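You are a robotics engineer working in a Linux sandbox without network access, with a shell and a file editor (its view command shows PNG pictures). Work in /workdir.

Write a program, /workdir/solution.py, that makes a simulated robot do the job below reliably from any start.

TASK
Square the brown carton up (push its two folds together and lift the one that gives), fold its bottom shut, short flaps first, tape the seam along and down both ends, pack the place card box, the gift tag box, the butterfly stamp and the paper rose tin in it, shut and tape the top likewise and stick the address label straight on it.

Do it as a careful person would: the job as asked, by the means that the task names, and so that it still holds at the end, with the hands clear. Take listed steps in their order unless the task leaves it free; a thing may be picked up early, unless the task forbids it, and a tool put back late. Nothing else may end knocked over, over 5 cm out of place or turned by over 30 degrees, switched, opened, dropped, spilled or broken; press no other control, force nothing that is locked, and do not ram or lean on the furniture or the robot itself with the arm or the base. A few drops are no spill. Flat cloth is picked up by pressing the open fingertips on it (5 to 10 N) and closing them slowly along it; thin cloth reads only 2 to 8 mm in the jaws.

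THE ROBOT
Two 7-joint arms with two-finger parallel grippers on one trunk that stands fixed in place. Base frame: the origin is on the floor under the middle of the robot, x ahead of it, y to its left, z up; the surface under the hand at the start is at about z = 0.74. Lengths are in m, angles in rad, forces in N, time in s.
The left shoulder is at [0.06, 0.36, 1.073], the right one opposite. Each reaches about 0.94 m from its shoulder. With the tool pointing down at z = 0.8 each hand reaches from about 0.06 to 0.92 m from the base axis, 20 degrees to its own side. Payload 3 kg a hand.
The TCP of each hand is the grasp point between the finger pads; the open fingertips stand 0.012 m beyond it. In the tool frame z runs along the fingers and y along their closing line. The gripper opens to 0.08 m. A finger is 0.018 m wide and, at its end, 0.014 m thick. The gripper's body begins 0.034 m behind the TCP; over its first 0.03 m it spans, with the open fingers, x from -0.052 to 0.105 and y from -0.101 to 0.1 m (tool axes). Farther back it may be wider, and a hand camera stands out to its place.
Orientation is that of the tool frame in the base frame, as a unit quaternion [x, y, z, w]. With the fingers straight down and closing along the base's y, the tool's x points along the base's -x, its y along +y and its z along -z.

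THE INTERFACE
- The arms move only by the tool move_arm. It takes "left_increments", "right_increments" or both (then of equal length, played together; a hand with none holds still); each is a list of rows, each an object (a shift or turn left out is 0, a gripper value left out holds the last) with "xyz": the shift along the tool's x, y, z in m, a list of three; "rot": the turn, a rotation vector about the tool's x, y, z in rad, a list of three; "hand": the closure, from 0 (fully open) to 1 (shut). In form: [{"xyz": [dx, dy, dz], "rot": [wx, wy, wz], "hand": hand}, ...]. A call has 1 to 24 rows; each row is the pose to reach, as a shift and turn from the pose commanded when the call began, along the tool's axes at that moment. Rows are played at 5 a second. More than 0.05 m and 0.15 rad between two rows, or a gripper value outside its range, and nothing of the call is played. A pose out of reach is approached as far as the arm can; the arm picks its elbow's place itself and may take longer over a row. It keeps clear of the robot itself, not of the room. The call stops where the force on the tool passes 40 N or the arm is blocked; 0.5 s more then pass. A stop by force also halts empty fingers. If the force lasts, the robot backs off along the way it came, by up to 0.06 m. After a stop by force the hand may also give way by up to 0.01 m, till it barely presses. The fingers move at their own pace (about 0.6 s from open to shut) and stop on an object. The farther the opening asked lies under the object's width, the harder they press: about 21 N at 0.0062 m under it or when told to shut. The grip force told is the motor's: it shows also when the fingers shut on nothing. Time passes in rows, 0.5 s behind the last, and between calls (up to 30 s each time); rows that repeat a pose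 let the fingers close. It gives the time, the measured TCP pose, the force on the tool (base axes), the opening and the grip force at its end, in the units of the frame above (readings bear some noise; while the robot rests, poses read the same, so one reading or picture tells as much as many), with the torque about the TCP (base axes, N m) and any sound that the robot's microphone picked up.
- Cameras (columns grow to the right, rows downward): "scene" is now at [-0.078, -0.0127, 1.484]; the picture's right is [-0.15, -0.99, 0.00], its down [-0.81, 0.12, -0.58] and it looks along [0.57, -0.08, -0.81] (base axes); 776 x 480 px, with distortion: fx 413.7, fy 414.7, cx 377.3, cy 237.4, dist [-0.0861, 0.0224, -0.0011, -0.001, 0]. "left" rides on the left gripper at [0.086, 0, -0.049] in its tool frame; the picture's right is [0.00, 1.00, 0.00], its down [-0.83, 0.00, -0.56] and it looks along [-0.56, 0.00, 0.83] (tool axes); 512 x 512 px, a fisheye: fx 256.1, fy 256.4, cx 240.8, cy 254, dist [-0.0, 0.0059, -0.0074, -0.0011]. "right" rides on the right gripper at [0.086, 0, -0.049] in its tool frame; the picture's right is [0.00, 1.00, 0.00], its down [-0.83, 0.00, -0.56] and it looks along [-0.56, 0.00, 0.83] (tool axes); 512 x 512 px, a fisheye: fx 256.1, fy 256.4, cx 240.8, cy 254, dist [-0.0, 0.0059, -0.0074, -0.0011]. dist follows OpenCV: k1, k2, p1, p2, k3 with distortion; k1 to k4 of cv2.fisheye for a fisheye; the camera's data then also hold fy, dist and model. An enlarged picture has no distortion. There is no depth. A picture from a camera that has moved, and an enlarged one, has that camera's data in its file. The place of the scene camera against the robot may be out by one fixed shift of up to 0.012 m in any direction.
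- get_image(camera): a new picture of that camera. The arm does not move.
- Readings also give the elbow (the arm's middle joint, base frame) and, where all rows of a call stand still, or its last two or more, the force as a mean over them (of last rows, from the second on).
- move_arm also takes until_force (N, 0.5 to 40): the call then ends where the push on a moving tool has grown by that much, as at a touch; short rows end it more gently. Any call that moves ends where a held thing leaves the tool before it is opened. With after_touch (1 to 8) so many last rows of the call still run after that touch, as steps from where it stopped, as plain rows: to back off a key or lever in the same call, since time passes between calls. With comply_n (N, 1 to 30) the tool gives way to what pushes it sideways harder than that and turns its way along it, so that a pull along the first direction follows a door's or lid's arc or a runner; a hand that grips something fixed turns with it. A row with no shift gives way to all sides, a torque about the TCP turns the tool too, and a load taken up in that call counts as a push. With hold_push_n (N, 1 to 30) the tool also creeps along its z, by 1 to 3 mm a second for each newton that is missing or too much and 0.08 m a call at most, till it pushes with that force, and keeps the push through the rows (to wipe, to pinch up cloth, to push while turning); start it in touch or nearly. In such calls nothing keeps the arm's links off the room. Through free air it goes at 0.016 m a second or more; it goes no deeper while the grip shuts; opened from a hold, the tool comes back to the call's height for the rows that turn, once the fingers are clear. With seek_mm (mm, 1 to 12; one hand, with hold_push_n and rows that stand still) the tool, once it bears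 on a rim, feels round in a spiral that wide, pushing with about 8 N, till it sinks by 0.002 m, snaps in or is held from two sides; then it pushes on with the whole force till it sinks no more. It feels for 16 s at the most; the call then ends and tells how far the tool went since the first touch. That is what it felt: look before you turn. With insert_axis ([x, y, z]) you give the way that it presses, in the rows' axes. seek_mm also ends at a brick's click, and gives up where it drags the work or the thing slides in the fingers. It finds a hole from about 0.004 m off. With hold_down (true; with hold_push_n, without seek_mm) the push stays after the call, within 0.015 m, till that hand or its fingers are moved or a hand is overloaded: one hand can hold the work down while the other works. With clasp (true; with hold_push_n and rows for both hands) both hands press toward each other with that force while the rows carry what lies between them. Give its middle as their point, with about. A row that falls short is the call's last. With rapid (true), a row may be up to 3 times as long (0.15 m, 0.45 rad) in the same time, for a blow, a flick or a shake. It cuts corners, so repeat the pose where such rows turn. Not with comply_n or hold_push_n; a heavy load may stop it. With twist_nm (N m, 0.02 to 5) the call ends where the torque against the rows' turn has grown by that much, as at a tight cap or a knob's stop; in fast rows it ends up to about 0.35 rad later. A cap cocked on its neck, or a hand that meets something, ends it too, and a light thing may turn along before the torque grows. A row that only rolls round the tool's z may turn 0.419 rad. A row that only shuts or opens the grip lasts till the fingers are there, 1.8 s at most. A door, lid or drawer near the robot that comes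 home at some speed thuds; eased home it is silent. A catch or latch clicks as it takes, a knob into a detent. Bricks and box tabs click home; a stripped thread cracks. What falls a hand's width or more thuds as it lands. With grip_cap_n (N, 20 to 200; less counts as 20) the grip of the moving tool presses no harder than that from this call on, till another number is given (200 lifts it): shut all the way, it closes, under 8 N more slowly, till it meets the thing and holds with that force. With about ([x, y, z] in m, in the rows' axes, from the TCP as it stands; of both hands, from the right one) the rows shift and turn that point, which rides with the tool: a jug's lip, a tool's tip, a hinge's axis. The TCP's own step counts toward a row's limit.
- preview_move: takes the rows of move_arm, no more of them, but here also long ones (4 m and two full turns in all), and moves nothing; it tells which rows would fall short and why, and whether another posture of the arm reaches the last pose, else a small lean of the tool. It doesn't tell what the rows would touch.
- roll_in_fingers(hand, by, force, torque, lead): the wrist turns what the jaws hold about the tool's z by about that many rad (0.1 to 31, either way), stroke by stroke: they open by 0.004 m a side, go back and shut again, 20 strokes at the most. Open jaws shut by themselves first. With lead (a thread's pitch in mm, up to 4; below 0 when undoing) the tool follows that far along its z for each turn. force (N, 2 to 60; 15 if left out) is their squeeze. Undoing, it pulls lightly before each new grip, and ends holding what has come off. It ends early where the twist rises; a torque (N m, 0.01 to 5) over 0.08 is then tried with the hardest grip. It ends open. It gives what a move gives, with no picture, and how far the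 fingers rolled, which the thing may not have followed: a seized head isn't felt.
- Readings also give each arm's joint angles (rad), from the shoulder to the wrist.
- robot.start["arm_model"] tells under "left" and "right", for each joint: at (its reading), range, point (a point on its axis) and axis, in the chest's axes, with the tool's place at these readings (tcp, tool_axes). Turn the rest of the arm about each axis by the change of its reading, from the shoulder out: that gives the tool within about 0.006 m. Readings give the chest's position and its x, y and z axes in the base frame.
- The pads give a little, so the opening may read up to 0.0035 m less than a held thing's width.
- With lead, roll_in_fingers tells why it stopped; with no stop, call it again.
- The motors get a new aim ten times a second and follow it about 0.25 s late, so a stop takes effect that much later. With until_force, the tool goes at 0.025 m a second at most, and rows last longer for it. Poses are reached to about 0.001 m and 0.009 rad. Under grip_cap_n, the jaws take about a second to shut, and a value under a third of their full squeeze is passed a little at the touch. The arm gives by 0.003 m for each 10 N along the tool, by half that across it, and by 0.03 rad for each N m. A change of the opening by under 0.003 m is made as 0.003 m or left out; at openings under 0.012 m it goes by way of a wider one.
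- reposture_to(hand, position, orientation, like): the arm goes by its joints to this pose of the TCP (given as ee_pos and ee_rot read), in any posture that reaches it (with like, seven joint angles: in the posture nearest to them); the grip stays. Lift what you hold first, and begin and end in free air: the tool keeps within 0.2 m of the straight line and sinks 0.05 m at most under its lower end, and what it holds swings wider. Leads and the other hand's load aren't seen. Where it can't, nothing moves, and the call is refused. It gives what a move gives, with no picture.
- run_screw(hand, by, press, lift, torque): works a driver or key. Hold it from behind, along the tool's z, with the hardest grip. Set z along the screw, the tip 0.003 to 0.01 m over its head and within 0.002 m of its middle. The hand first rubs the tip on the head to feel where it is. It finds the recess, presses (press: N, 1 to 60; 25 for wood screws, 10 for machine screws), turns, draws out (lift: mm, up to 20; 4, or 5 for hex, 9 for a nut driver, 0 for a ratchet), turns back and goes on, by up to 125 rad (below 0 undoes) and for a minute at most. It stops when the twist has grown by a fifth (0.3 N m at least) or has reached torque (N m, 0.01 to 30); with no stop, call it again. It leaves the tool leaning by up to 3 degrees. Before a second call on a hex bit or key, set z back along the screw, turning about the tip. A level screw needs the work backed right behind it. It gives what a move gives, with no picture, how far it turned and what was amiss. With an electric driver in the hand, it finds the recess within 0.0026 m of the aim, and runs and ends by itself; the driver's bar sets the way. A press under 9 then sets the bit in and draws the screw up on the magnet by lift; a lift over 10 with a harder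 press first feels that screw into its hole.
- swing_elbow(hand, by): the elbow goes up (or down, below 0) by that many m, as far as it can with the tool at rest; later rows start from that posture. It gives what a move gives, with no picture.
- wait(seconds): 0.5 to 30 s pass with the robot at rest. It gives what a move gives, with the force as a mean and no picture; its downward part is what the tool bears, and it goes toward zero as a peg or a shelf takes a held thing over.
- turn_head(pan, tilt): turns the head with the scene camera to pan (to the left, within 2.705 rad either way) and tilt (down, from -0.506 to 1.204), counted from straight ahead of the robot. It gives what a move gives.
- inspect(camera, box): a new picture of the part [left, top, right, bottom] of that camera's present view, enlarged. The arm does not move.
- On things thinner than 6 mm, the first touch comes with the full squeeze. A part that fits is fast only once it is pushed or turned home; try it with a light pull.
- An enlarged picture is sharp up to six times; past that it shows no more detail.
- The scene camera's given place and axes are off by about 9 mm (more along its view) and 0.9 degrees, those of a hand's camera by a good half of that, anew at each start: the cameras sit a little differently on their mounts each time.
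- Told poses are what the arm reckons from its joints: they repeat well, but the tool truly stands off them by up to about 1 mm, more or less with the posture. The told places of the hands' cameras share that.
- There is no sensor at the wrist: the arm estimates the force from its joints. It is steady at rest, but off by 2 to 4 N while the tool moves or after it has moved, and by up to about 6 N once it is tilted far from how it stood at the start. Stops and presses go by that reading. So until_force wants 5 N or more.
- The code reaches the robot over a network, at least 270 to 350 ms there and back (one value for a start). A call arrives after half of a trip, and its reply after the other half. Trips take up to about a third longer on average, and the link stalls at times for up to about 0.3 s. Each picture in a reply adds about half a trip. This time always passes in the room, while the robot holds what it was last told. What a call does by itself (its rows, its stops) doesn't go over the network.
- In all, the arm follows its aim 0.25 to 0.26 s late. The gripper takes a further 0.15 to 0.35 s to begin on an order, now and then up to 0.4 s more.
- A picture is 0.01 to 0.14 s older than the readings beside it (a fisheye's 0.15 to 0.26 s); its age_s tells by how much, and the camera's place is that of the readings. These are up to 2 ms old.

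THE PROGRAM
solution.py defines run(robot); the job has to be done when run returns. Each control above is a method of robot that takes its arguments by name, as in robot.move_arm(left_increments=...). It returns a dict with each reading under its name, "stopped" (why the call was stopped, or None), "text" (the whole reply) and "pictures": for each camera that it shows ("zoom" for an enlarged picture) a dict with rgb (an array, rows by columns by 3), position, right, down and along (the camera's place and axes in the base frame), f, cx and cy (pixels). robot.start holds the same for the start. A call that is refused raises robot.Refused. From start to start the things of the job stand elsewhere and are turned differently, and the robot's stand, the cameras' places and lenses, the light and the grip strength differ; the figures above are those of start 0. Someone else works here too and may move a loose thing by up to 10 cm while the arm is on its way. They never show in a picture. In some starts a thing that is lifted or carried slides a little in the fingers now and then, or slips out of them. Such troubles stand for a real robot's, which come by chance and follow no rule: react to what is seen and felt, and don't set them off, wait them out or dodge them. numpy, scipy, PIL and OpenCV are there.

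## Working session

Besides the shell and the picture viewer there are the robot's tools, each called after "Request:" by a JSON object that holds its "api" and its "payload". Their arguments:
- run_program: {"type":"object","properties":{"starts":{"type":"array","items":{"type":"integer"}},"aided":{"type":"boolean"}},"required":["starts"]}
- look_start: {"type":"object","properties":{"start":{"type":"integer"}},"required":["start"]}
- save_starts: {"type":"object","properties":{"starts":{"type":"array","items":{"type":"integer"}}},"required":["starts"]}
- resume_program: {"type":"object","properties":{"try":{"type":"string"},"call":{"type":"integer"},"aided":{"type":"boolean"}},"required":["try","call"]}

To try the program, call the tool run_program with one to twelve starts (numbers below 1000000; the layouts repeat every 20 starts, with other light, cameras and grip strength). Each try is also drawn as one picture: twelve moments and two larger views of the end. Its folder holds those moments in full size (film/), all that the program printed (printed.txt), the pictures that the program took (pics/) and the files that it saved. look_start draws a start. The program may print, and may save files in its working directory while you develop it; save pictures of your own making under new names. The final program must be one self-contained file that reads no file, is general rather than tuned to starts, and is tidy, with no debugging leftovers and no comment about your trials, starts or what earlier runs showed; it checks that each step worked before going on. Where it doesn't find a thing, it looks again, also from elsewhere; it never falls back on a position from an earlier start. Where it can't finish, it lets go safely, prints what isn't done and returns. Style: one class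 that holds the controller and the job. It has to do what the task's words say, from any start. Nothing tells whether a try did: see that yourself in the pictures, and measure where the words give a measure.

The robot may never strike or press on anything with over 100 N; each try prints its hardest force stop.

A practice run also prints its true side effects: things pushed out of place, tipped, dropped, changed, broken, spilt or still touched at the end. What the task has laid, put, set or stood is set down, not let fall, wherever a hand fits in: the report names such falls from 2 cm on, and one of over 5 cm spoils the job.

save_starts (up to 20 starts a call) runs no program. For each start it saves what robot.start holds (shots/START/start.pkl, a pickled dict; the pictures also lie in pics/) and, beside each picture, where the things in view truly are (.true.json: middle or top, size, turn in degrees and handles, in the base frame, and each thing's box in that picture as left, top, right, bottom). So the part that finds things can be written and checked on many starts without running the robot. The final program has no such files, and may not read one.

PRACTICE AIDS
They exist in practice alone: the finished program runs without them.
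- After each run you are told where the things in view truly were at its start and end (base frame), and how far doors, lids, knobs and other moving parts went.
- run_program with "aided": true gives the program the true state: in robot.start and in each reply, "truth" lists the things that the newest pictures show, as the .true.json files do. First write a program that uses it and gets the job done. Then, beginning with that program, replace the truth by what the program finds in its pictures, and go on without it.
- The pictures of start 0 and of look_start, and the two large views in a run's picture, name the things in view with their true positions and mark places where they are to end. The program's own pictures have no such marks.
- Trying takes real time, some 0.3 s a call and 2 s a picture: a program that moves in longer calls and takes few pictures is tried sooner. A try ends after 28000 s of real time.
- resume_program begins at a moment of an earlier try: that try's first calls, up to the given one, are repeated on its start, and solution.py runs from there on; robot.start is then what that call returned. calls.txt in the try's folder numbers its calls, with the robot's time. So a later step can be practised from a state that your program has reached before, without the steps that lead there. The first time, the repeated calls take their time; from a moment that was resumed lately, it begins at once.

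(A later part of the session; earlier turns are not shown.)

```bash
cd /workdir; cat src/00_head* src/10_move*
```

```text
"""Squares up, tapes, packs and labels a carton with two arms.

Lengths are in m and angles in degrees (joint angles in rad). A hand's pose is (position, Rotation) and a step
is {hand: pose}. A thing's place is (x, y, z, yaw), with z the level that it stands on. The carton's own frame
has y along its seam, so that x points away from the robot at a yaw of 0.
"""
import re

import cv2
import numpy as np
from scipy.ndimage import map_coordinates, median_filter
from scipy.optimize import least_squares
from scipy.spatial.transform import Rotation

X, Y, Z = np.eye(3)
SIDE = {'left': 1, 'right': -1}
OTHER = {'left': 'right', 'right': 'left'}
AXES = ('right', 'down', 'along')
TABLE = 0.74
SHOULDER = np.array([0.06, 0.36, 1.073])  # the left one
END, FLANK = 0.113, 0.078  # half the carton's length and width
BOTTOM_UP, UPRIGHT = 0.127, 0.053  # how high the middle of its walls is, standing on its flaps or on its bottom
HINGE, LID = 0.0465, 0.053  # how far the short flaps' creases and the shut flaps' faces are from that middle
FEEDER = 0.075  # how high the label lies in its own frame
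DROOP = 0.01  # how much lower the gun's handle is when the gun lies upside down
SPREAD = 44  # how far long flaps lean out after they have been bent level
TIP, TIP_EDGE, WRIST = np.array([(0, 0, 0.0123), (0.0088, 0, 0.0123), (0, 0, -0.207)])  # in the tool frame


def unit(v):
    return np.asarray(v, float) / np.linalg.norm(v)


def turn(axis, angle):
    return Rotation.from_rotvec(unit(axis) * np.radians(angle))


def heading(yaw):
    return turn(Z, yaw).apply(X)


def wrap(angle, period=360):
    return (angle + period / 2) % period - period / 2


def frame(z, x):
    """The tool frame with its fingers along z and its camera toward x."""
    z = unit(z)
    x = unit(x - z * (x @ z))
    return Rotation.from_matrix(np.c_[x, np.cross(z, x), z])


DOWN = frame(-Z, -X)


def bring(part, point, attitude):
    """The pose that brings a part of the tool to a point."""
    return np.asarray(point, float) - attitude.apply(part), attitude


def blend(pose, other, share):
    """The pose at a share of the straight way from one pose to another."""
    spin = (pose[1].inv() * other[1]).as_rotvec()
    return pose[0] + share * (other[0] - pose[0]), pose[1] * Rotation.from_rotvec(share * spin)


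def rows_through(start, steps, pace=0.045):
    """Rows that take the hands from one step through others in straight lines, by pace m at the most."""
    last, rows = start, []
    for step in steps:
        goal = {**last, **step}
        count = max(1, *(int(np.ceil(max(np.linalg.norm(goal[hand][0] - point) / pace,
                                         (attitude.inv() * goal[hand][1]).magnitude() / 0.14)))
                         for hand, (point, attitude) in last.items()))
        rows += [{hand: blend(last[hand], goal[hand], k / count) for hand in start} for k in range(1, count + 1)]
        last = rows[-1]
    return rows


def apart(place, other):
    """The distance between places, with a degree of yaw counted as 2 mm."""
    return np.linalg.norm((place - other) * (1, 1, 0, 0.002), axis=-1)


def spot(place, points):
    """Points of a thing's frame in the base frame."""
    return place[:3] + turn(Z, place[3]).apply(points)


def placed(place, step):
    """A step of a thing's frame in the base frame."""
    return {hand: (spot(place, point), turn(Z, place[3]) * attitude) for hand, (point, attitude) in step.items()}


def course(place, steps):
    return [placed(place, step) for step in steps]


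def within(place, inner):
    """A place of a thing's frame in the base frame."""
    return np.append(spot(place, inner[:3]), place[3] + inner[3])


def shifted(step, shift):
    return {hand: (point + shift, attitude) for hand, (point, attitude) in step.items()}


def backed(step, way):
    """A step drawn back along the fingers."""
    return {hand: bring(way * Z, *pose) for hand, pose in step.items()}


def wrist(hand, pose):
    """Where the wrist is from its shoulder."""
    return pose[0] + pose[1].apply(WRIST) - SHOULDER * (1, SIDE[hand], 1)


def overhead(step, height=1.05):
    """A step raised to a height, and drawn forward or inward where a wrist would be too near a shoulder."""
    raised = {}
    for hand, (point, attitude) in step.items():
        x, y, _ = wrist(hand, (point, attitude))
        clear_x, clear_y = np.sqrt(np.maximum(0.36 ** 2 - np.square([y, x]), 0))
        forward, inward = max(clear_x - x, 0), max(clear_y - SIDE[hand] * y - 2 * SHOULDER[1], 0)
        raised[hand] = (point + (forward, SIDE[hand] * inward, max(height - point[2], 0)), attitude)
    return raised


def edge(start, end, z, drop=0.0, count=8):
    """Outline rows (point, outward normal, height of the face below) of an edge with the thing on its left."""
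    (x0, y0), (x1, y1) = start, end
    normal = unit([y1 - y0, x0 - x1, 0])
    return np.array([[x0 + (x1 - x0) * t, y0 + (y1 - y0) * t, z, *normal, drop]
                     for t in (np.arange(count) + 1) / (count + 1)])


def block(x0, x1, y0, y1, z, drop=0.0, count=8):
    corners = [(x0, y0), (x1, y0), (x1, y1), (x0, y1)]
    return np.vstack([edge(corners[i - 1], corners[i], z, drop, count) for i in range(4)])


def disc(x, y, radius, z, drop=0.0, count=24):
    normals = [heading(360 * k / count) for k in range(count)]
    return np.array([[x + radius * n[0], y + radius * n[1], z, *n, drop] for n in normals])


def lying(reach, *angles):
    """Corners of the carton on its side, for each angle of its end walls. Its middle counts where it is held."""
    return [np.array([(x, y - 0.8 * up[1], 0.003 + z) + k * up for x in (-BOTTOM_UP, reach) for k in (0, 1)
                      for y, z in ((-END, 0), (END, 0), (-0.108, 0.006 * k - 0.003), (0.108, 0.006 * k - 0.003))])
            for up in (turn(X, -angle).apply(-0.15 * Y) for angle in angles)]


def standing(mid, fold, short_flaps=False):
    """Corners of the standing carton for each shear that it may have.

    Its long flaps are folded in by an angle, and its short ones may still stand up."""
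    rim = (0.0765 - 0.075 * np.sin(np.radians(fold)), 0.108, mid + 0.051 + 0.075 * np.cos(np.radians(fold)))
    corners = [rim] + [(x, y, z) for x, y in ((FLANK, 0.108), (0.073, END)) for z in (0.002, mid + 0.05)]
    if short_flaps:
        corners.append((0.072, END, mid + 0.122))
    return [np.array([(a * x, b * y + shear * a * x, z) for x, y, z in corners for a in (-1, 1) for b in (-1, 1)])
            for shear in (-0.04, 0, 0.04)]


def leaning(outline, angle):
    """An outline drawn on a sheet that rises along x at that angle."""
    rise = turn(Y, -angle)
    return np.c_[rise.apply(outline[:, :3]), rise.apply(outline[:, 3:6]), outline[:, 6]]


def handle(end):
    """The outline of the gun's handle, from its butt to where it goes out of sight."""
    return np.vstack([edge((-0.055, -0.011), (end, -0.011), 0.04, 0.022), edge((end, 0.011), (-0.055, 0.011), 0.04, 0.022),
                      edge((-0.0615, 0.008), (-0.0615, -0.008), 0.039, 0.02)])


# What is looked for: its colour and its outline in its own frame.
LOOKS = {
    'flat carton': ('brown', np.vstack([
        edge((0.127, -0.26), (0.127, -0.04), 0.011, 0.008, 9), edge((0.127, -0.04), (0.127, 0.11), 0.004, 0.004, 6),
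        edge((-0.127, 0.11), (-0.127, -0.11), 0.006, 0.006, 9), edge((-0.125, -0.11), (-0.125, -0.26), 0.009, 0.005, 6),
        edge((0.05, 0.111), (-0.05, 0.111), 0.008, 0.008, 10), edge((-0.05, -0.261), (0.05, -0.261), 0.012, 0.008, 10)])),
    'gun': ('red', np.vstack([handle(0.07), disc(0.1268, 0.026, 0.036, 0.054)])),
    'upturned gun': ('red', leaning(np.vstack([handle(0.04), disc(0.1268, -0.026, 0.036, 0.053, count=36)[22:33]]), 5.5)
                     - DROOP * np.eye(7)[2]),
    'label': ('light', np.vstack([
        edge((-0.025, -0.038), (0.057, -0.038), 0.075), edge((0.057, -0.038), (0.057, 0.038), 0.075),
        edge((0.057, 0.038), (-0.025, 0.038), 0.075)])),
    'laid label': ('light', block(-0.057, 0.057, -0.038, 0.038, FEEDER)),
    'feeder': ('dark', block(-0.039, 0.079, -0.06, 0.06, 0.075, 0.075)),
    'board': ('dark', block(-0.095, 0.095, -0.13, 0.13, 0.006, 0.006)),
    'table edge': ('light', edge((0, 0.4), (0, -0.4), 0, count=40)),
    'wall': ('dark', edge((0.2, 0), (-0.2, 0), 0, count=30)),
    'leaflet': ('brown', leaning(np.vstack([
        disc(0.049, 0.104, 0.04, 0, count=12), block(0.006, 0.079, -0.146, -0.049, 0, count=3)]
        + [disc(0.138, y, 0.036, 0, count=10) for y in (0.15, 0.05, -0.05)]), 67)),
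    'place card box': ('purple', block(-0.05, 0.05, -0.0275, 0.0275, 0.032, 0.032)),
    'gift tag box': ('green', block(-0.0425, 0.0425, -0.025, 0.025, 0.028, 0.028)),
    'butterfly stamp': ('brown', block(-0.025, 0.025, -0.025, 0.025, 0.026, 0.022)),
    'paper rose tin': ('pink', disc(0, 0, 0.026, 0.032, 0.032)),
    'finger pads': ('dark', np.vstack([
        edge((0.0063, 0.041), (0.0063, 0.051), 0.0123, count=5), edge((-0.0055, 0.04), (0.0063, 0.04), 0.0123, count=5),
        edge((0.0063, -0.051), (0.0063, -0.041), 0.0123, count=5), edge((0.0063, -0.04), (-0.0055, -0.04), 0.0123, count=5)])),
}
# By how much each may be turned from where it is expected, and the least share of its outline that has to show.
SEARCH = {'flat carton': (40, 0.3), 'gun': (35, 0.45), 'upturned gun': (35, 0.45), 'label': (15, 0.6), 'feeder': (45, 0.35), 'board': (90, 0.35),
          'table edge': (15, 0.4), 'leaflet': (25, 0.15), 'place card box': (90, 0.35), 'gift tag box': (90, 0.22),
          'butterfly stamp': (45, 0.4), 'paper rose tin': (0, 0.35), 'carton': (30, 0.38), 'laid label': (30, 0.4)}
# Hue (degrees from red toward yellow) and the saturation from which a pixel counts fully.
HUES = {'brown': (31, 0.35), 'red': (0, 0.45), 'purple': (-94, 0.13), 'green': (90, 0.16), 'pink': (-24, 0.25)}

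# What is packed, in order: its length, width and height.
GOODS = {'place card box': (0.1, 0.055, 0.032), 'gift tag box': (0.085, 0.05, 0.028),
         'butterfly stamp': (0.05, 0.05, 0.026), 'paper rose tin': (0.052, 0.052, 0.032)}

# How each is packed: the hand's pitch, where it grips along the thing, and the thing's x and z in the carton.
# The hand fits in on the middle line only, and the short flaps swing in beside it, so the things are stacked.
STOWAGE = {'place card box': (30, 0.014, -0.012, 0.003), 'gift tag box': (25, 0, -0.012, 0.035),
           'butterfly stamp': (25, 0, -0.04, 0.063), 'paper rose tin': (10, 0, 0.016, 0.063)}

# How the carton is clasped for each quarter turn: its extent (x from, x to, z from, z to) about the middle of its
# walls, the point (x, z) on the end walls that is held, and the roll of the hands at the start.
STAND_UP = ((-0.127, 0.127, -0.078, 0.078), (-0.018, 0.045), -45)
LAY_DOWN = ((-0.078, 0.078, -0.127, 0.053), (-0.045, 0.018), -45)
SET_UPRIGHT = ((-0.127, 0.053, -0.078, 0.078), (-0.052, 0.046), -90)
# The hand's tilt and grasp point, in the gun's frame, at which the palm keeps the heavy nose from sinking.
GUN_HELD = (34.2, (0.057, 0, 0.0378))
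GUN_SPAN = 0.31  # how far from its shoulder the wrist has to be for that
HANDLE = 0.022
HANG = 40  # how far from plumb the pads' friction holds a gun that hangs by its butt
ROLLER, NOSE, BUTT = np.array([(0.2357, -0.0314, 0.029), (0.247, 0, 0), (-0.045, 0, 0.029)])
# The label's place in the carton's frame: along the seam, in the middle of the front flap, by then the far one.
LABEL_PLACE = np.array([0.038, 0, UPRIGHT + LID - FEEDER, 90])

# The joint angles at rest, from the shoulder out, and the leeway at a limit over which its strain falls to a third.
AT_REST = (-1.58, 0.59, 1.7, 2.04, -0.62, 1.26, 0.37)
LEEWAY = 0.1

# The room that things take, as blocks (x from, x to, y from, y to, height) in their own frames.
BULK = {
    'gun': [(-0.063, 0.08, -0.012, 0.012, 0.044), (0.075, 0.179, 0.004, 0.048, 0.058),
            (0.09, 0.164, -0.012, 0.064, 0.058), (0.105, 0.149, -0.026, 0.078, 0.058), (0.16, 0.247, -0.044, 0.0, 0.056)],
    'flat carton': [(-0.127, 0.127, -0.26, 0.11, 0.012)],
    'carton': [(-FLANK, FLANK, -END, END, 0.22)],
    'open carton': [(-0.13, 0.13, -0.108, 0.108, 0.157), (-FLANK, FLANK, -0.117, 0.117, 0.177)],
    'site': [(-x, x, -y, y, 0) for x, y in ((0.137, 0.05), (0.1, 0.1), (0.05, 0.137))],
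    'feeder': [(-0.057, 0.079, -0.06, 0.06, 0.077)],
    'board': [(-0.095, 0.095, -0.13, 0.13, 0.006)],
    'table edge': [(-1, 0, -1, 1, 0)],
    'leaflet': [(0.014 * k, 0.2, -0.21, 0.21, 0.033 * (k + 1)) for k in range(8)],
    **{name: [(-a / 2, a / 2, -b / 2, b / 2, c)] for name, (a, b, c) in GOODS.items()},
}
# The hand and the wrist as balls (x, y, z, radius) in the tool frame.
HAND = np.array([(0, y, 0, 0.012) for y in (-0.025, 0.025)]
                + [(0, y, z, 0.026) for y in (-0.08, -0.04, 0, 0.04, 0.08) for z in (-0.057, -0.084)]
                + [(-0.036, 0, -0.055, 0.018), (0.09, 0, -0.065, 0.023)]
                + [(0, y, -0.128, 0.028) for y in (-0.075, -0.05, 0.05, 0.075)]
                + [(0, 0, -z, 0.045) for z in (0.13, 0.17, 0.21, 0.25)])


class CartonPacker:
    def __init__(self, robot):
        self.robot = robot
        self.state = dict(robot.start)
        self.arms = robot.start['arm_model']
        self.aim = {hand: self.pose(hand) for hand in SIDE}
        self.places = {}
        self.whites = {}
        self.mounts = {camera: (np.zeros(3), Rotation.identity()) for camera in ('scene', *SIDE)}
        self.shapes = []
        self.held = {}  # what each hand carries or holds down
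        self.stray = None  # what has slipped out of a hand and is not found yet
        self.scene = None
        self.wall = None  # the y at which the table ends at the wall on the right
        self.gun_home = self.gun_left = None  # where the gun belongs, and where the hand last left it
        self.lowering = None  # the steps that lay the gun down when it hangs from the hand

    # ------------------------------------------------------------------ moving

    def call(self, control, **arguments):
        try:
            reply = getattr(self.robot, control)(**arguments)
        except self.robot.Refused as refusal:
            raise RuntimeError(f'{control} was refused: {refusal}') from refusal
        self.state.update(reply)
        return reply

    def pose(self, hand):
        return np.array(self.state[f'{hand}_ee_pos']), Rotation.from_quat(self.state[f'{hand}_ee_rot'])

    def force(self, hand):
        return np.array(self.state[f'{hand}_force'])

    def gap(self, hand):
        return self.state[f'{hand}_finger_gap']

    def joints(self, hand):
        return np.array([self.state[f'{hand}_joint angles']])

    def arrived(self, hand):
        """Whether the hand is at its aim, allowing for how far the arm gives under load."""
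        (point, attitude), (aim, aimed) = self.pose(hand), self.aim[hand]
        return (np.linalg.norm(point - aim) < 0.006 + np.linalg.norm(self.force(hand)) / 2200
                and (attitude.inv() * aimed).magnitude() < 0.08)

    def increments(self, hands, steps, **closure):
        """Steps as the robot takes them: from the present aim and along the tool's axes."""
        rows = {}
        for hand in hands:
            origin, back = self.aim[hand][0], self.aim[hand][1].inv()
            rows[f'{hand}_increments'] = [
                {'xyz': back.apply(step[hand][0] - origin).tolist(), 'rot': (back * step[hand][1]).as_rotvec().tolist(),
                 **closure} for step in steps if hand in step]
        return rows

    def move(self, *steps, pace=0.045, gap=None, dwell=0, roughly=False, **options):
        """Goes through the steps in straight lines, pace m a row.

        Returns False if until_force ended it or if, going roughly, a hand fell short."""
        hands = [hand for hand in SIDE if any(hand in step for step in steps)]
        rows = rows_through({hand: self.aim[hand] for hand in hands}, steps, pace)
        rows += rows[-1:] * dwell
        closure = {} if gap is None else {'hand': 1 - gap / 0.08}
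        for first in range(0, len(rows), 24):
            batch = rows[first:first + 24]
            stopped = self.call('move_arm', **self.increments(hands, batch, **closure), **options)['stopped'] or ''
            self.aim.update(batch[-1])
            short = [hand for hand in hands if not self.arrived(hand)]
            if stopped or short:
                self.aim.update({hand: self.pose(hand) for hand in hands})
            self.check_loads(stopped)
            if 'left the tool' in stopped:  # it was only brushed, not carried
                row = int(re.search(r'row (\d+)', stopped)[1])
                return self.move(*rows[first + row - 1:], pace=pace, gap=gap, roughly=roughly, **options)
            if 'until_force' in options if stopped else short and roughly:
                return False
            if stopped or short:
                raise RuntimeError(stopped or f'the {short[0]} hand fell short of its pose')
        return True

    def check_loads(self, stopped):
        """Raises if a thing has slipped out of a hand, and notes where that was."""
        widths = {'gun': HANDLE, **{name: size[1] for name, size in GOODS.items()}}
        for hand, name in list(self.held.items()):
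            if self.gap(hand) < widths.get(name, 0) - 0.008 or ('left the tool' in stopped and f'{hand} hand' in stopped):
                del self.held[hand]
                self.stray, self.lowering, self.places[name] = name, None, np.append(self.pose(hand)[0][:2], (TABLE, 0))
                raise RuntimeError(f'the {name} slipped out of the {hand} hand')

    def shift(self, hands, by, **options):
        return self.move(shifted({hand: self.aim[hand] for hand in hands}, by), **options)

    def grip(self, hand, gap, **options):
        self.move({hand: self.aim[hand]}, gap=gap, dwell=3, **options)

    def press(self, hand, direction, force, most):
        """Goes on along a direction until the hand is pushed back with that force, and tells how far it went."""
        free, gone = self.force(hand), 0.0
        while (missing := force - (free - self.force(hand)) @ direction) > 0:
            if gone > most:
                raise RuntimeError(f'the {hand} hand found nothing to press on')
            stride = np.clip(missing / 2200, 0.0008, 0.003)
            self.shift([hand], stride * direction)
            gone += stride
        return gone

    def repose(self, hand, pose, like):
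        """Goes through free air by the joints, into the posture nearest to the given one. Tells whether it can."""
        try:
            reply = self.robot.reposture_to(hand=hand, position=pose[0].tolist(), orientation=pose[1].as_quat().tolist(),
                                            like=list(like))
        except self.robot.Refused:
            return False
        self.state.update(reply)
        self.aim[hand] = self.pose(hand)
        self.check_loads(reply['stopped'] or '')
        if reply['stopped']:
            raise RuntimeError(reply['stopped'])
        return True

    def toward(self, hand, joints, pose):
        """Brings rows of joint angles nearer to a pose by the least change, as the robot does.

        Also tells what leeway each had: at the joints' limits, to keep the elbow up and out of view, to keep the
        arm off the wall on its right, and between the bulges of its forearm and its shoulder."""
        arm, side = self.arms[hand], SIDE[hand]
        spin, shift, points, axes = np.eye(3), np.array(self.state['chest position']), [], []
        for point, axis, angles in zip(arm['point'], arm['axis'], (joints - arm['at']).T):
            points.append(shift + spin @ point)
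            axes.append(spin @ unit(axis))
            spin = spin @ Rotation.from_rotvec(np.outer(angles, unit(axis))).as_matrix()
            shift = points[-1] - spin @ point
        tcp, attitude = shift + spin @ arm['tcp'], Rotation.from_matrix(spin @ np.transpose(arm['tool_axes']))
        miss = np.c_[pose[0] - tcp, (pose[1] * attitude.inv()).as_rotvec()]
        slopes = np.stack([np.hstack(np.broadcast_arrays(np.cross(axis, tcp - point), axis))
                           for point, axis in zip(points, axes)], 1)
        change = (slopes @ np.linalg.solve(slopes.swapaxes(1, 2) @ slopes + 1e-4 * np.eye(6), miss[..., None]))[..., 0]
        (low, high), elbow = np.transpose(arm['range']), points[3]
        forearm = points[5] + axes[4] * ((elbow - points[5]) * axes[4]).sum(1, keepdims=True)
        bulges = np.min([np.linalg.norm(points[5] - side * 0.09 * axes[5] - points[1] + out * axes[1], axis=1)
                         for out in (-0.075, 0.075)], axis=0)
        leeway = np.c_[joints - low, high - joints, 3 * (side * elbow[:, 1] - 0.15), 3 * (elbow[:, 2] - 1),
                       6 * (np.minimum(elbow[:, 1] - 0.015, forearm[:, 1]) - self.wall - 0.01), 6 * (bulges - 0.13),
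                       1 - 20 * np.linalg.norm(miss, axis=1)]
        return joints + change / np.maximum(np.abs(change).max(1, keepdims=True) / 0.5, 1), leeway

    def strain(self, hand, joints, pose, steps):
        """How near the arm comes to its limits on its way from a pose through the steps, for each posture to start in.

        Each limit that it reaches counts as 1, and those that it passes count more. As the arm may swing its elbow
        a little otherwise, the postures on either side count too."""
        least, joints = np.inf, np.vstack([joints + swing * np.eye(7)[2] for swing in (-0.2, 0, 0.2)])
        for row in rows_through({hand: pose}, steps):
            joints, leeway = self.toward(hand, self.toward(hand, joints, row[hand])[0], row[hand])
            least = np.minimum(least, leeway)
        strain = (np.exp(-np.maximum(least, 0) / LEEWAY) - np.minimum(least, 0) / LEEWAY).sum(1)
        return np.average(np.minimum(strain, 12).reshape(3, -1), axis=0, weights=(1, 4, 1))

    def prepare(self, hand, pose, steps, most=np.inf):
        """Goes to a pose in another posture if the arm has too little leeway to take the steps from there as it is.

        No joint turns by more than most for that."""
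        as_it_is = self.strain(hand, self.joints(hand), self.aim[hand], [{hand: pose}, *steps])[0]
        if as_it_is < 0.2:
            return
        low, high = np.clip(np.transpose(self.arms[hand]['range']), self.joints(hand) - most, self.joints(hand) + most)
        postures = np.random.default_rng(0).uniform(low, high, (400, 7))
        for _ in range(25):
            postures, leeway = self.toward(hand, np.clip(postures, low, high), pose)
        postures = postures[(leeway.min(1) > 0) & (leeway[:, -1] > 0.9)]
        if not len(postures):
            return
        strain = self.strain(hand, postures, pose, [{hand: pose}, *steps])
        strain += 0.02 * np.abs(postures - self.joints(hand)).sum(1) + (postures[:, 1] < -0.6)  # shoulder turned over
        while strain.min() < as_it_is - 0.05:
            best = postures[strain.argmin()]
            if self.repose(hand, pose, best):
                return
            strain[np.abs(postures - best).max(1) < 0.5] = np.inf

    def carry(self, hand, *steps):
        """Takes a load through the steps: with the elbow swung if need be, or else from higher up in another posture."""
        self.prepare(hand, self.aim[hand], steps, most=0.8)
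        if self.strain(hand, self.joints(hand), self.aim[hand], steps)[0] > 2.5:
            self.rise([hand], 1.15)
            self.prepare(hand, overhead(steps[0], 1.15)[hand], steps)
        self.move(steps[0], *steps)

    def rise(self, hands, height=1.05):
        low = {hand: self.aim[hand] for hand in hands if self.aim[hand][0][2] < height - 0.005}
        if low and not self.move(overhead(low, height), roughly=True):
            if min(self.aim[hand][0][2] for hand in low) < height - 0.06:
                raise RuntimeError('a hand cannot be raised')

    def rest(self, hands=tuple(SIDE)):
        """Takes the empty hands up and to the sides, out of the scene camera's view of the work."""
        hands = [hand for hand in hands if hand not in self.held]
        if not hands:
            return
        homes = {hand: (np.array([0.6, 0.4 * SIDE[hand], 1.08]), DOWN) for hand in hands}
        raised = overhead({hand: self.aim[hand] for hand in hands}, 1.08)
        self.move(raised, raised, {hand: (point + SIDE[hand] * np.clip(0.25 - SIDE[hand] * point[1], 0, 0.1) * Y, attitude)
                                   for hand, (point, attitude) in raised.items()}, roughly=True)
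        for hand in hands:
            if self.aim[hand][0][2] < 1.0:
                self.move(overhead({hand: self.aim[hand]}, 1.08), roughly=True)
            far = np.abs(self.joints(hand) - AT_REST).max() > 0.6
            if far and not self.repose(hand, homes[hand], AT_REST):
                self.move({hand: (homes[hand][0], self.aim[hand][1])}, roughly=True)
                self.repose(hand, homes[hand], AT_REST)
        self.move(homes)
```

```bash
cd /workdir; python3 tools/build.py 0 14; python3 -c "import ast;ast.parse(open('solution.py').read())"; cat src/20_see.py src/22_find.py src/25_room.py
```

```text
    # ------------------------------------------------------------------ seeing

    @staticmethod
    def project(picture, points):
        """Columns and rows at which points of the base frame show."""
        rays = points - picture['position']
        x, y, z = (rays @ picture[axis] for axis in AXES)
        k = picture.get('dist')
        if picture.get('model') == 'fisheye':
            r = np.hypot(x, y) + 1e-9
            t = np.arctan2(r, z)
            t2 = t * t
            gain = t * (1 + t2 * (k[0] + t2 * (k[1] + t2 * (k[2] + t2 * k[3])))) / r
            x, y = x * gain, y * gain
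        else:
            x, y = x / np.maximum(z, 1e-3), y / np.maximum(z, 1e-3)
            if k is not None:
                r2 = np.minimum(x * x + y * y, 2.0)
                gain = 1 + r2 * (k[0] + r2 * (k[1] + r2 * k[4]))
                x, y = (x * gain + 2 * k[2] * x * y + k[3] * (r2 + 2 * x * x),
                        y * gain + k[2] * (r2 + 2 * y * y) + 2 * k[3] * x * y)
        return np.array([picture['cx'] + picture['f'] * x, picture['cy'] + picture.get('fy', picture['f']) * y])

    def sample(self, picture, image, points):
        columns, rows = self.project(picture, points)
        return map_coordinates(image, [rows, columns], order=1, mode='nearest')

    def white_of(self, picture):
        """The colour that the table has in this picture."""
        grid = np.array([[x, y, TABLE] for x in np.arange(0.35, 0.85, 0.01) for y in np.arange(-0.7, 0.7, 0.01)])
        columns, rows = np.round(self.project(picture, grid)).astype(int)
        height, width = picture['rgb'].shape[:2]
        seen = (columns >= 0) & (columns < width) & (rows >= 0) & (rows < height)
        pixels = picture['rgb'][rows[seen], columns[seen]].astype(np.float32)
        pixels = pixels[(pixels.max(1) < 252) & (pixels.min(1) > 0.72 * pixels.max(1))]
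        return np.median(pixels[pixels.sum(1) >= np.median(pixels.sum(1))], axis=0)

    @staticmethod
    def layer(picture, colour):
        """An image that rises by about 1 across the border of a patch of that colour."""
        rgb = cv2.GaussianBlur(picture['rgb'].astype(np.float32), (0, 0), 0.7) / picture['white']
        value = rgb.mean(2)
        if colour in ('light', 'dark'):
            light = np.log(value + 0.25) / 0.6
            return cv2.morphologyEx(light, cv2.MORPH_CLOSE, np.ones((5, 5))) if colour == 'light' else -light
        hue, saturation = HUES[colour]
        red, green, blue = np.moveaxis(rgb, 2, 0)
        chroma = (red - (green + blue) / 2 + 0.866j * (green - blue)) * np.exp(-1j * np.radians(hue)) / (value + 0.1)
        return np.clip((chroma.real - 1.6 * np.abs(chroma.imag)) / saturation, 0, 1)

    def fit(self, picture, look, place, span, step=0.008):
        """Moves an outline within span of a place, in ever finer steps, to where it borders its colour best.

        Returns that place and the share of the outline that the picture bears out."""
        colour, outline = look
        image, rim = self.layer(picture, colour), self.places.get('table edge')
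        place, span = np.array(place, float), np.array(span, float)
        radius = np.hypot(outline[:, 0], outline[:, 1]).max()
        pixel = np.linalg.norm(place[:3] + outline[:, :3].mean(0) - picture['position']) / picture['f']
        slack = max(min(step, 0.005), pixel)

        def scores(places, depth):
            spin = np.exp(1j * np.radians(places[:, 3:]))
            points = (outline[:, 0] + 1j * outline[:, 1]) * spin + places[:, :1] + 1j * places[:, 1:2]
            normals = (outline[:, 3] + 1j * outline[:, 4]) * spin
            facing = ((complex(*picture['position'][:2]) - points) / normals).real > 0
            points = np.dstack([points.real, points.imag, outline[:, 2] - facing * outline[:, 6] + places[:, 2:3]])
            normals = depth * np.dstack([normals.real, normals.imag, outline[:, 5] + 0 * normals.real])
            rise = self.sample(picture, image, points - normals) - self.sample(picture, image, points + normals)
            if colour == 'brown' and rim is not None:  # the table's front is brown as well
                rise *= (points + normals - rim[:3]) @ heading(rim[3]) > 0.002
            return np.clip(rise, -1, 1).mean(1)

        while step > 0.0002:
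            steps = np.array([step, step, step, np.degrees(step / radius)])
            axes = [np.arange(-n, n + 1) * s for n, s in zip(np.ceil(span / steps - 1e-6), steps)]
            places = place + np.stack(np.meshgrid(*axes), -1).reshape(-1, 4)
            batches = np.array_split(places, len(places) // 4000 + 1)
            depths = {max(0.8 * step, pixel), max(0.8 * step, slack)}
            place = places[np.argmax(np.concatenate([sum(scores(batch, depth) for depth in depths) for batch in batches]))]
            span, step = np.where(span > 0, 1.5 * steps, 0), step / 2
        return place, scores(place[None], max(0.003, 2 * pixel))[0]

    def look(self, camera, near=None):
        """A picture with its camera's place put right; the scene camera's is enlarged if a place is given."""
        if near is None:
            picture = dict(self.call('get_image', camera=camera)['pictures'][camera])
        else:
            columns, rows = self.project(self.scene, near[:3] + 0.1 * Z)
            height, width = self.scene['rgb'].shape[:2]
            left, top = int(np.clip(columns - 150, 0, width - 300)), int(np.clip(rows - 110, 0, height - 220))
            picture = dict(self.call('inspect', camera=camera, box=[left, top, left + 300, top + 220])['pictures']['zoom'])
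        shift, spin = self.mounts[camera]
        picture['position'] = picture['position'] + (self.pose(camera)[1].apply(shift) if camera in SIDE else shift)
        picture.update({axis: spin.apply(picture[axis]) for axis in AXES})
        if camera not in self.whites:
            self.whites[camera] = self.white_of(picture)
        picture['white'] = self.whites[camera]
        if camera == 'scene' and near is None:
            self.scene = picture
        return picture

    def silhouette(self, picture, corners):
        """The outline that the carton shows in a picture if it has these corners."""
        place, rows = self.places['carton'], []
        eye = turn(Z, -place[3]).apply(picture['position'] - place[:3])
        ring = corners[cv2.convexHull(np.float32(self.project(picture, spot(place, corners)).T), returnPoints=False).ravel()]
        for start, end in zip(ring, np.roll(ring, -1, axis=0)):
            normal = unit(np.cross(end - start, start - eye))
            normal *= np.sign(normal @ (start - corners.mean(0)))
            count = int(np.linalg.norm(end - start) / 0.012)
            rows += [[*point, *normal, 0] for point in np.linspace(start, end, count + 2)[1:-1]]
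        return 'brown', np.array(rows)

    def see(self, name, picture, reach=0.12, shown=1.0):
        """Finds a thing near where it was, else within reach of there. Tells whether it shows.

        shown is the share of it that is expected to be in view."""
        turned, least = SEARCH[name]
        looks = [self.silhouette(picture, shape) for shape in self.shapes] if name == 'carton' else [LOOKS[name]]

        def near(place):
            return max((self.fit(picture, look, place, (0.015, 0.015, 0, min(turned, 8)), 0.005) for look in looks),
                       key=lambda fitted: fitted[1])

        place, score = near(self.places[name])
        if score < 0.65 or apart(place, self.places[name]) > 0.014:
            look = looks[len(looks) // 2]
            step = 0.005 + 0.045 * np.hypot(look[1][:, 0], look[1][:, 1]).max()
            other, better = near(self.fit(picture, look, self.places[name], (reach, reach, 0, turned), step)[0])
            if better > score + 0.03:
                place, score = other, better
        if score >= least * shown:
            self.places[name] = place
        return score >= least * shown

    def view(self, hand, name):
        """The step from which a hand's camera looks down on a thing."""
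        middle = spot(self.places[name], LOOKS[name][1][:, :3].mean(0) if name in LOOKS else (0, 0, 0))
        return {hand: (np.array([max(middle[0] + 0.03, 0.42), middle[1], 0.94 if name in LOOKS else 1.1]), DOWN)}

    def find(self, name):
        """Finds a thing with the scene camera, and failing that with the hands drawn aside or from above."""
        if self.see(name, self.look('scene', self.places[name])):
            return self.places[name]
        self.rest()
        if not self.see(name, self.look('scene'), 0.2):
            hand = 'left' if self.places[name][1] > 0.05 else 'right'
            self.move(shifted(self.view(hand, name), 0.12 * Z))
            shows = self.see(name, self.look(hand), 0.2)
            self.rest()
            if not shows:
                raise RuntimeError(f'the {name} is not to be seen')
        return self.places[name]

    def find_stray(self):
        """Finds what has slipped out of a hand, however it is turned, on the table or on the board."""
        picture, gun = self.look('scene'), self.stray == 'gun'
        span, step = (0.25, 0.25, 0, 180 if gun else SEARCH[self.stray][0]), 0.012 if gun else 0.008
        fits = {name: self.fit(picture, LOOKS[name], self.places[self.stray], span, step)
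                for name in LOOKS if name.endswith(self.stray)}
        name = max(fits, key=lambda name: fits[name][1])
        place = self.places[name] = fits[name][0]
        if not gun and self.room(np.zeros((1, 4)), place[None], ['board'])[0] < 0:
            place[2] += BULK['board'][0][4]
        if self.room(self.beads(LOOKS[name][1]), self.find(name)[None], ['table edge'])[0] < -0.15:
            raise RuntimeError(f'the {name} has fallen off the table')
        if gun and (name != 'gun' or apart(self.places['gun'], self.gun_left) > 0.06):
            self.retrieve_gun(name)
        self.gun_left = self.places['gun'] if gun else self.gun_left
        self.stray = None

    def calibrate_hand(self, hand, earlier):
        """Finds how a hand's camera sits on its mount from the open fingers' pads, which stay dark in two pictures."""
        picture, (point, attitude) = self.look(hand), self.pose(hand)
        picture['rgb'] = np.maximum(picture['rgb'], earlier['rgb'])
        picture.update({axis: attitude.inv().apply(picture[axis]) for axis in AXES},
                       position=attitude.inv().apply(picture['position'] - point))
        place, score = self.fit(picture, LOOKS['finger pads'], np.zeros(4), (0.014, 0.011, 0.014, 0), 0.001)
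        if score < 0.6:
            raise RuntimeError(f'the {hand} finger pads do not show')
        self.mounts[hand] = (self.mounts[hand][0] - place[:3], Rotation.identity())

    def calibrate_scene(self, names):
        """Shifts and turns the scene camera until it shows these things where the hands' cameras found them."""
        picture, true, shown = self.look('scene'), [], []
        for name in names:
            place, score = self.fit(picture, LOOKS[name], self.places[name], (0.04, 0.04, 0, 3), 0.005)
            if score >= SEARCH[name][1]:
                points = LOOKS[name][1][::4, :3] if name not in GOODS else [(0, 0, GOODS[name][2])] * 3
                true.append(spot(self.places[name], points))
                shown.append(self.project(picture, spot(place, points)))

        def misses(mount):
            moved = {**picture, **{axis: Rotation.from_rotvec(mount[3:]).apply(picture[axis]) for axis in AXES},
                     'position': picture['position'] + mount[:3]}
            return np.append(self.project(moved, np.vstack(true)) - np.hstack(shown), mount / 0.012)

        mount = least_squares(misses, np.zeros(6), x_scale=0.01, loss='soft_l1').x
        self.mounts['scene'] = (mount[:3], Rotation.from_rotvec(mount[3:]))

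    def sweep(self):
        """Finds all things in one picture of the scene, each where it belongs beside the flat carton."""
        picture, missing = self.look('scene'), []
        self.places['flat carton'] = np.array([0.5, 0.1, TABLE, 0])
        for name, beside, offset, reach in (
                ('flat carton', 'flat carton', (0, 0, 0), 0.3), ('gun', 'flat carton', (-0.05, -0.38, 0), 0.2),
                ('feeder', 'flat carton', (0, -0.56, 0), 0.22), ('board', 'flat carton', (0.07, 0.33, 0), 0.2),
                ('leaflet', 'flat carton', (0.24, -0.05, 0), 0.16), ('table edge', 'flat carton', (-0.17, 0, 0), 0.1),
                *((name, 'board', (0, 0, 0.006), 0.2) for name in GOODS)):
            self.places[name] = np.append(self.places[beside][:3] + offset, 0)
            if not self.see(name, picture, reach):
                missing.append(name)
        self.places['label'] = max((self.fit(picture, LOOKS['label'], self.places['feeder'] + (0, 0, 0, quarter),
                                             (0.02, 0.02, 0, 12), 0.005) for quarter in (-90, 0, 90)),
                                   key=lambda found: found[1])[0]
        return missing

    def survey(self):
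        """Finds all things from afar, measures them from close by and calibrates the cameras."""
        self.call('turn_head', pan=0.0, tilt=0.95)
        self.rest()
        missing = self.sweep()
        for name in missing:
            self.find(name)
        earlier = {hand: self.look(hand) for hand in SIDE}
        views = {**self.view('left', 'board'), **self.view('right', 'gun')}
        self.move({hand: (np.append(point[:2], 1.08), DOWN) for hand, (point, _) in views.items()}, views, gap=0.08)
        measured = []
        for hand, names in (('left', ('board', *GOODS)), ('right', ('gun', 'label'))):
            self.calibrate_hand(hand, earlier[hand])
            picture = self.look(hand)
            measured += [name for name in names if self.see(name, picture, 0.12)]
        self.move(shifted(views, 0.1 * Z), self.view('right', 'flat carton'))
        if self.see('flat carton', self.look('right')):
            measured.append('flat carton')
        self.rest()
        self.calibrate_scene(measured)
        picture = self.look('scene')
        for name in set(self.places) - set(measured):
            self.see(name, picture, 0.04)
        self.places['feeder'] = self.places['label']
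        self.wall = self.fit(picture, LOOKS['wall'], (0.6, -0.8, TABLE, 0), (0, 0.18, 0, 2), 0.005)[0][1]
        self.gun_home = self.gun_left = self.places['gun']

    # ------------------------------------------------------------------ finding room

    @staticmethod
    def swept(steps, balls=HAND):
        """The balls that the hands fill in these steps."""
        return np.vstack([np.c_[point + attitude.apply(balls[:, :3]), balls[:, 3]]
                          for step in steps for point, attitude in step.values()])

    @staticmethod
    def beads(outline):
        return np.c_[outline[:, :3], np.zeros(len(outline))]

    def around_carton(self):
        return [name for name in BULK if name in self.places and name not in ('flat carton', 'carton', 'site', 'table edge')]

    @staticmethod
    def clearance(balls, places, there, blocks):
        """How far balls that are put at each of the places stay from blocks: 0.03 at most, below 0 if they overlap."""
        least = np.full(len(places), 0.03)
        origins = (places[:, 0] - there[0] + 1j * (places[:, 1] - there[1])) * np.exp(-1j * np.radians(there[3]))
        spins = np.exp(1j * np.radians(places[:, 3] - there[3]))
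        for x0, x1, y0, y1, height in blocks:
            over = np.maximum(places[0, 2] + balls[:, 2] - there[2] - height, 0)
            low = over - balls[:, 3] < 0.03
            if low.any():
                points = origins[:, None] + spins[:, None] * (balls[low, 0] + 1j * balls[low, 1])
                beside = np.abs(points - np.clip(points.real, x0, x1) - 1j * np.clip(points.imag, y0, y1))
                inside = np.min([points.real - x0, x1 - points.real, points.imag - y0, y1 - points.imag], axis=0)
                away = np.hypot(beside, over[low]) - np.maximum(inside, 0) * (over[low] == 0)
                least = np.minimum(least, (away - balls[low, 3]).min(1))
        return least

    def room(self, balls, places, names):
        """How far balls of a thing's frame stay from the named things, with that thing at each of the places."""
        return np.min([self.clearance(balls, places, self.places[name], BULK[name]) for name in names], axis=0)

    def room_left(self, name, places, balls):
        """How far balls of the base frame stay from a thing if that is put at each of the places."""
        origins = -np.exp(-1j * np.radians(places[:, 3])) * (places[:, 0] + 1j * places[:, 1])
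        return self.clearance(balls, np.c_[origins.real, origins.imag, -places[:, 2:]], np.zeros(4), BULK[name])

    def room_to_slide(self, outline, start, places, names):
        """The room that an outline has at each of the places, and on its straight way there."""
        return np.min([self.room(self.beads(outline), start + share * (places - start), names) + leeway
                       for share, leeway in ((0.33, 0.008), (0.67, 0.008), (1, 0.002))], axis=0)

    @staticmethod
    def cramp(steps, places, least):
        """By how much a wrist comes nearer to its shoulder than least, if the hands take the steps at each place."""
        origins, spins = places[:, 0] + 1j * places[:, 1], np.exp(1j * np.radians(places[:, 3]))
        spans = [np.abs(origins + spins * complex(*(point + attitude.apply(WRIST))[:2])
                        - complex(SHOULDER[0], SIDE[hand] * SHOULDER[1]))
                 for step in steps for hand, (point, attitude) in step.items()]
        return np.maximum(least - np.min(spans, axis=0), 0)

    @staticmethod
    def roomiest(places, room, strain):
        """The place with the most room for the least strain. The last few millimetres of room count most."""
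        return places[np.argmax(np.minimum(room, 0.02) + 4 * np.minimum(room - 0.008, 0) - strain)]

    @staticmethod
    def grid(place, x, y, yaw):
        """All places that lie off a place by one of the offsets each in x, y and yaw."""
        return place + np.stack(np.meshgrid(x, y, 0, yaw), -1).reshape(-1, 4)
```

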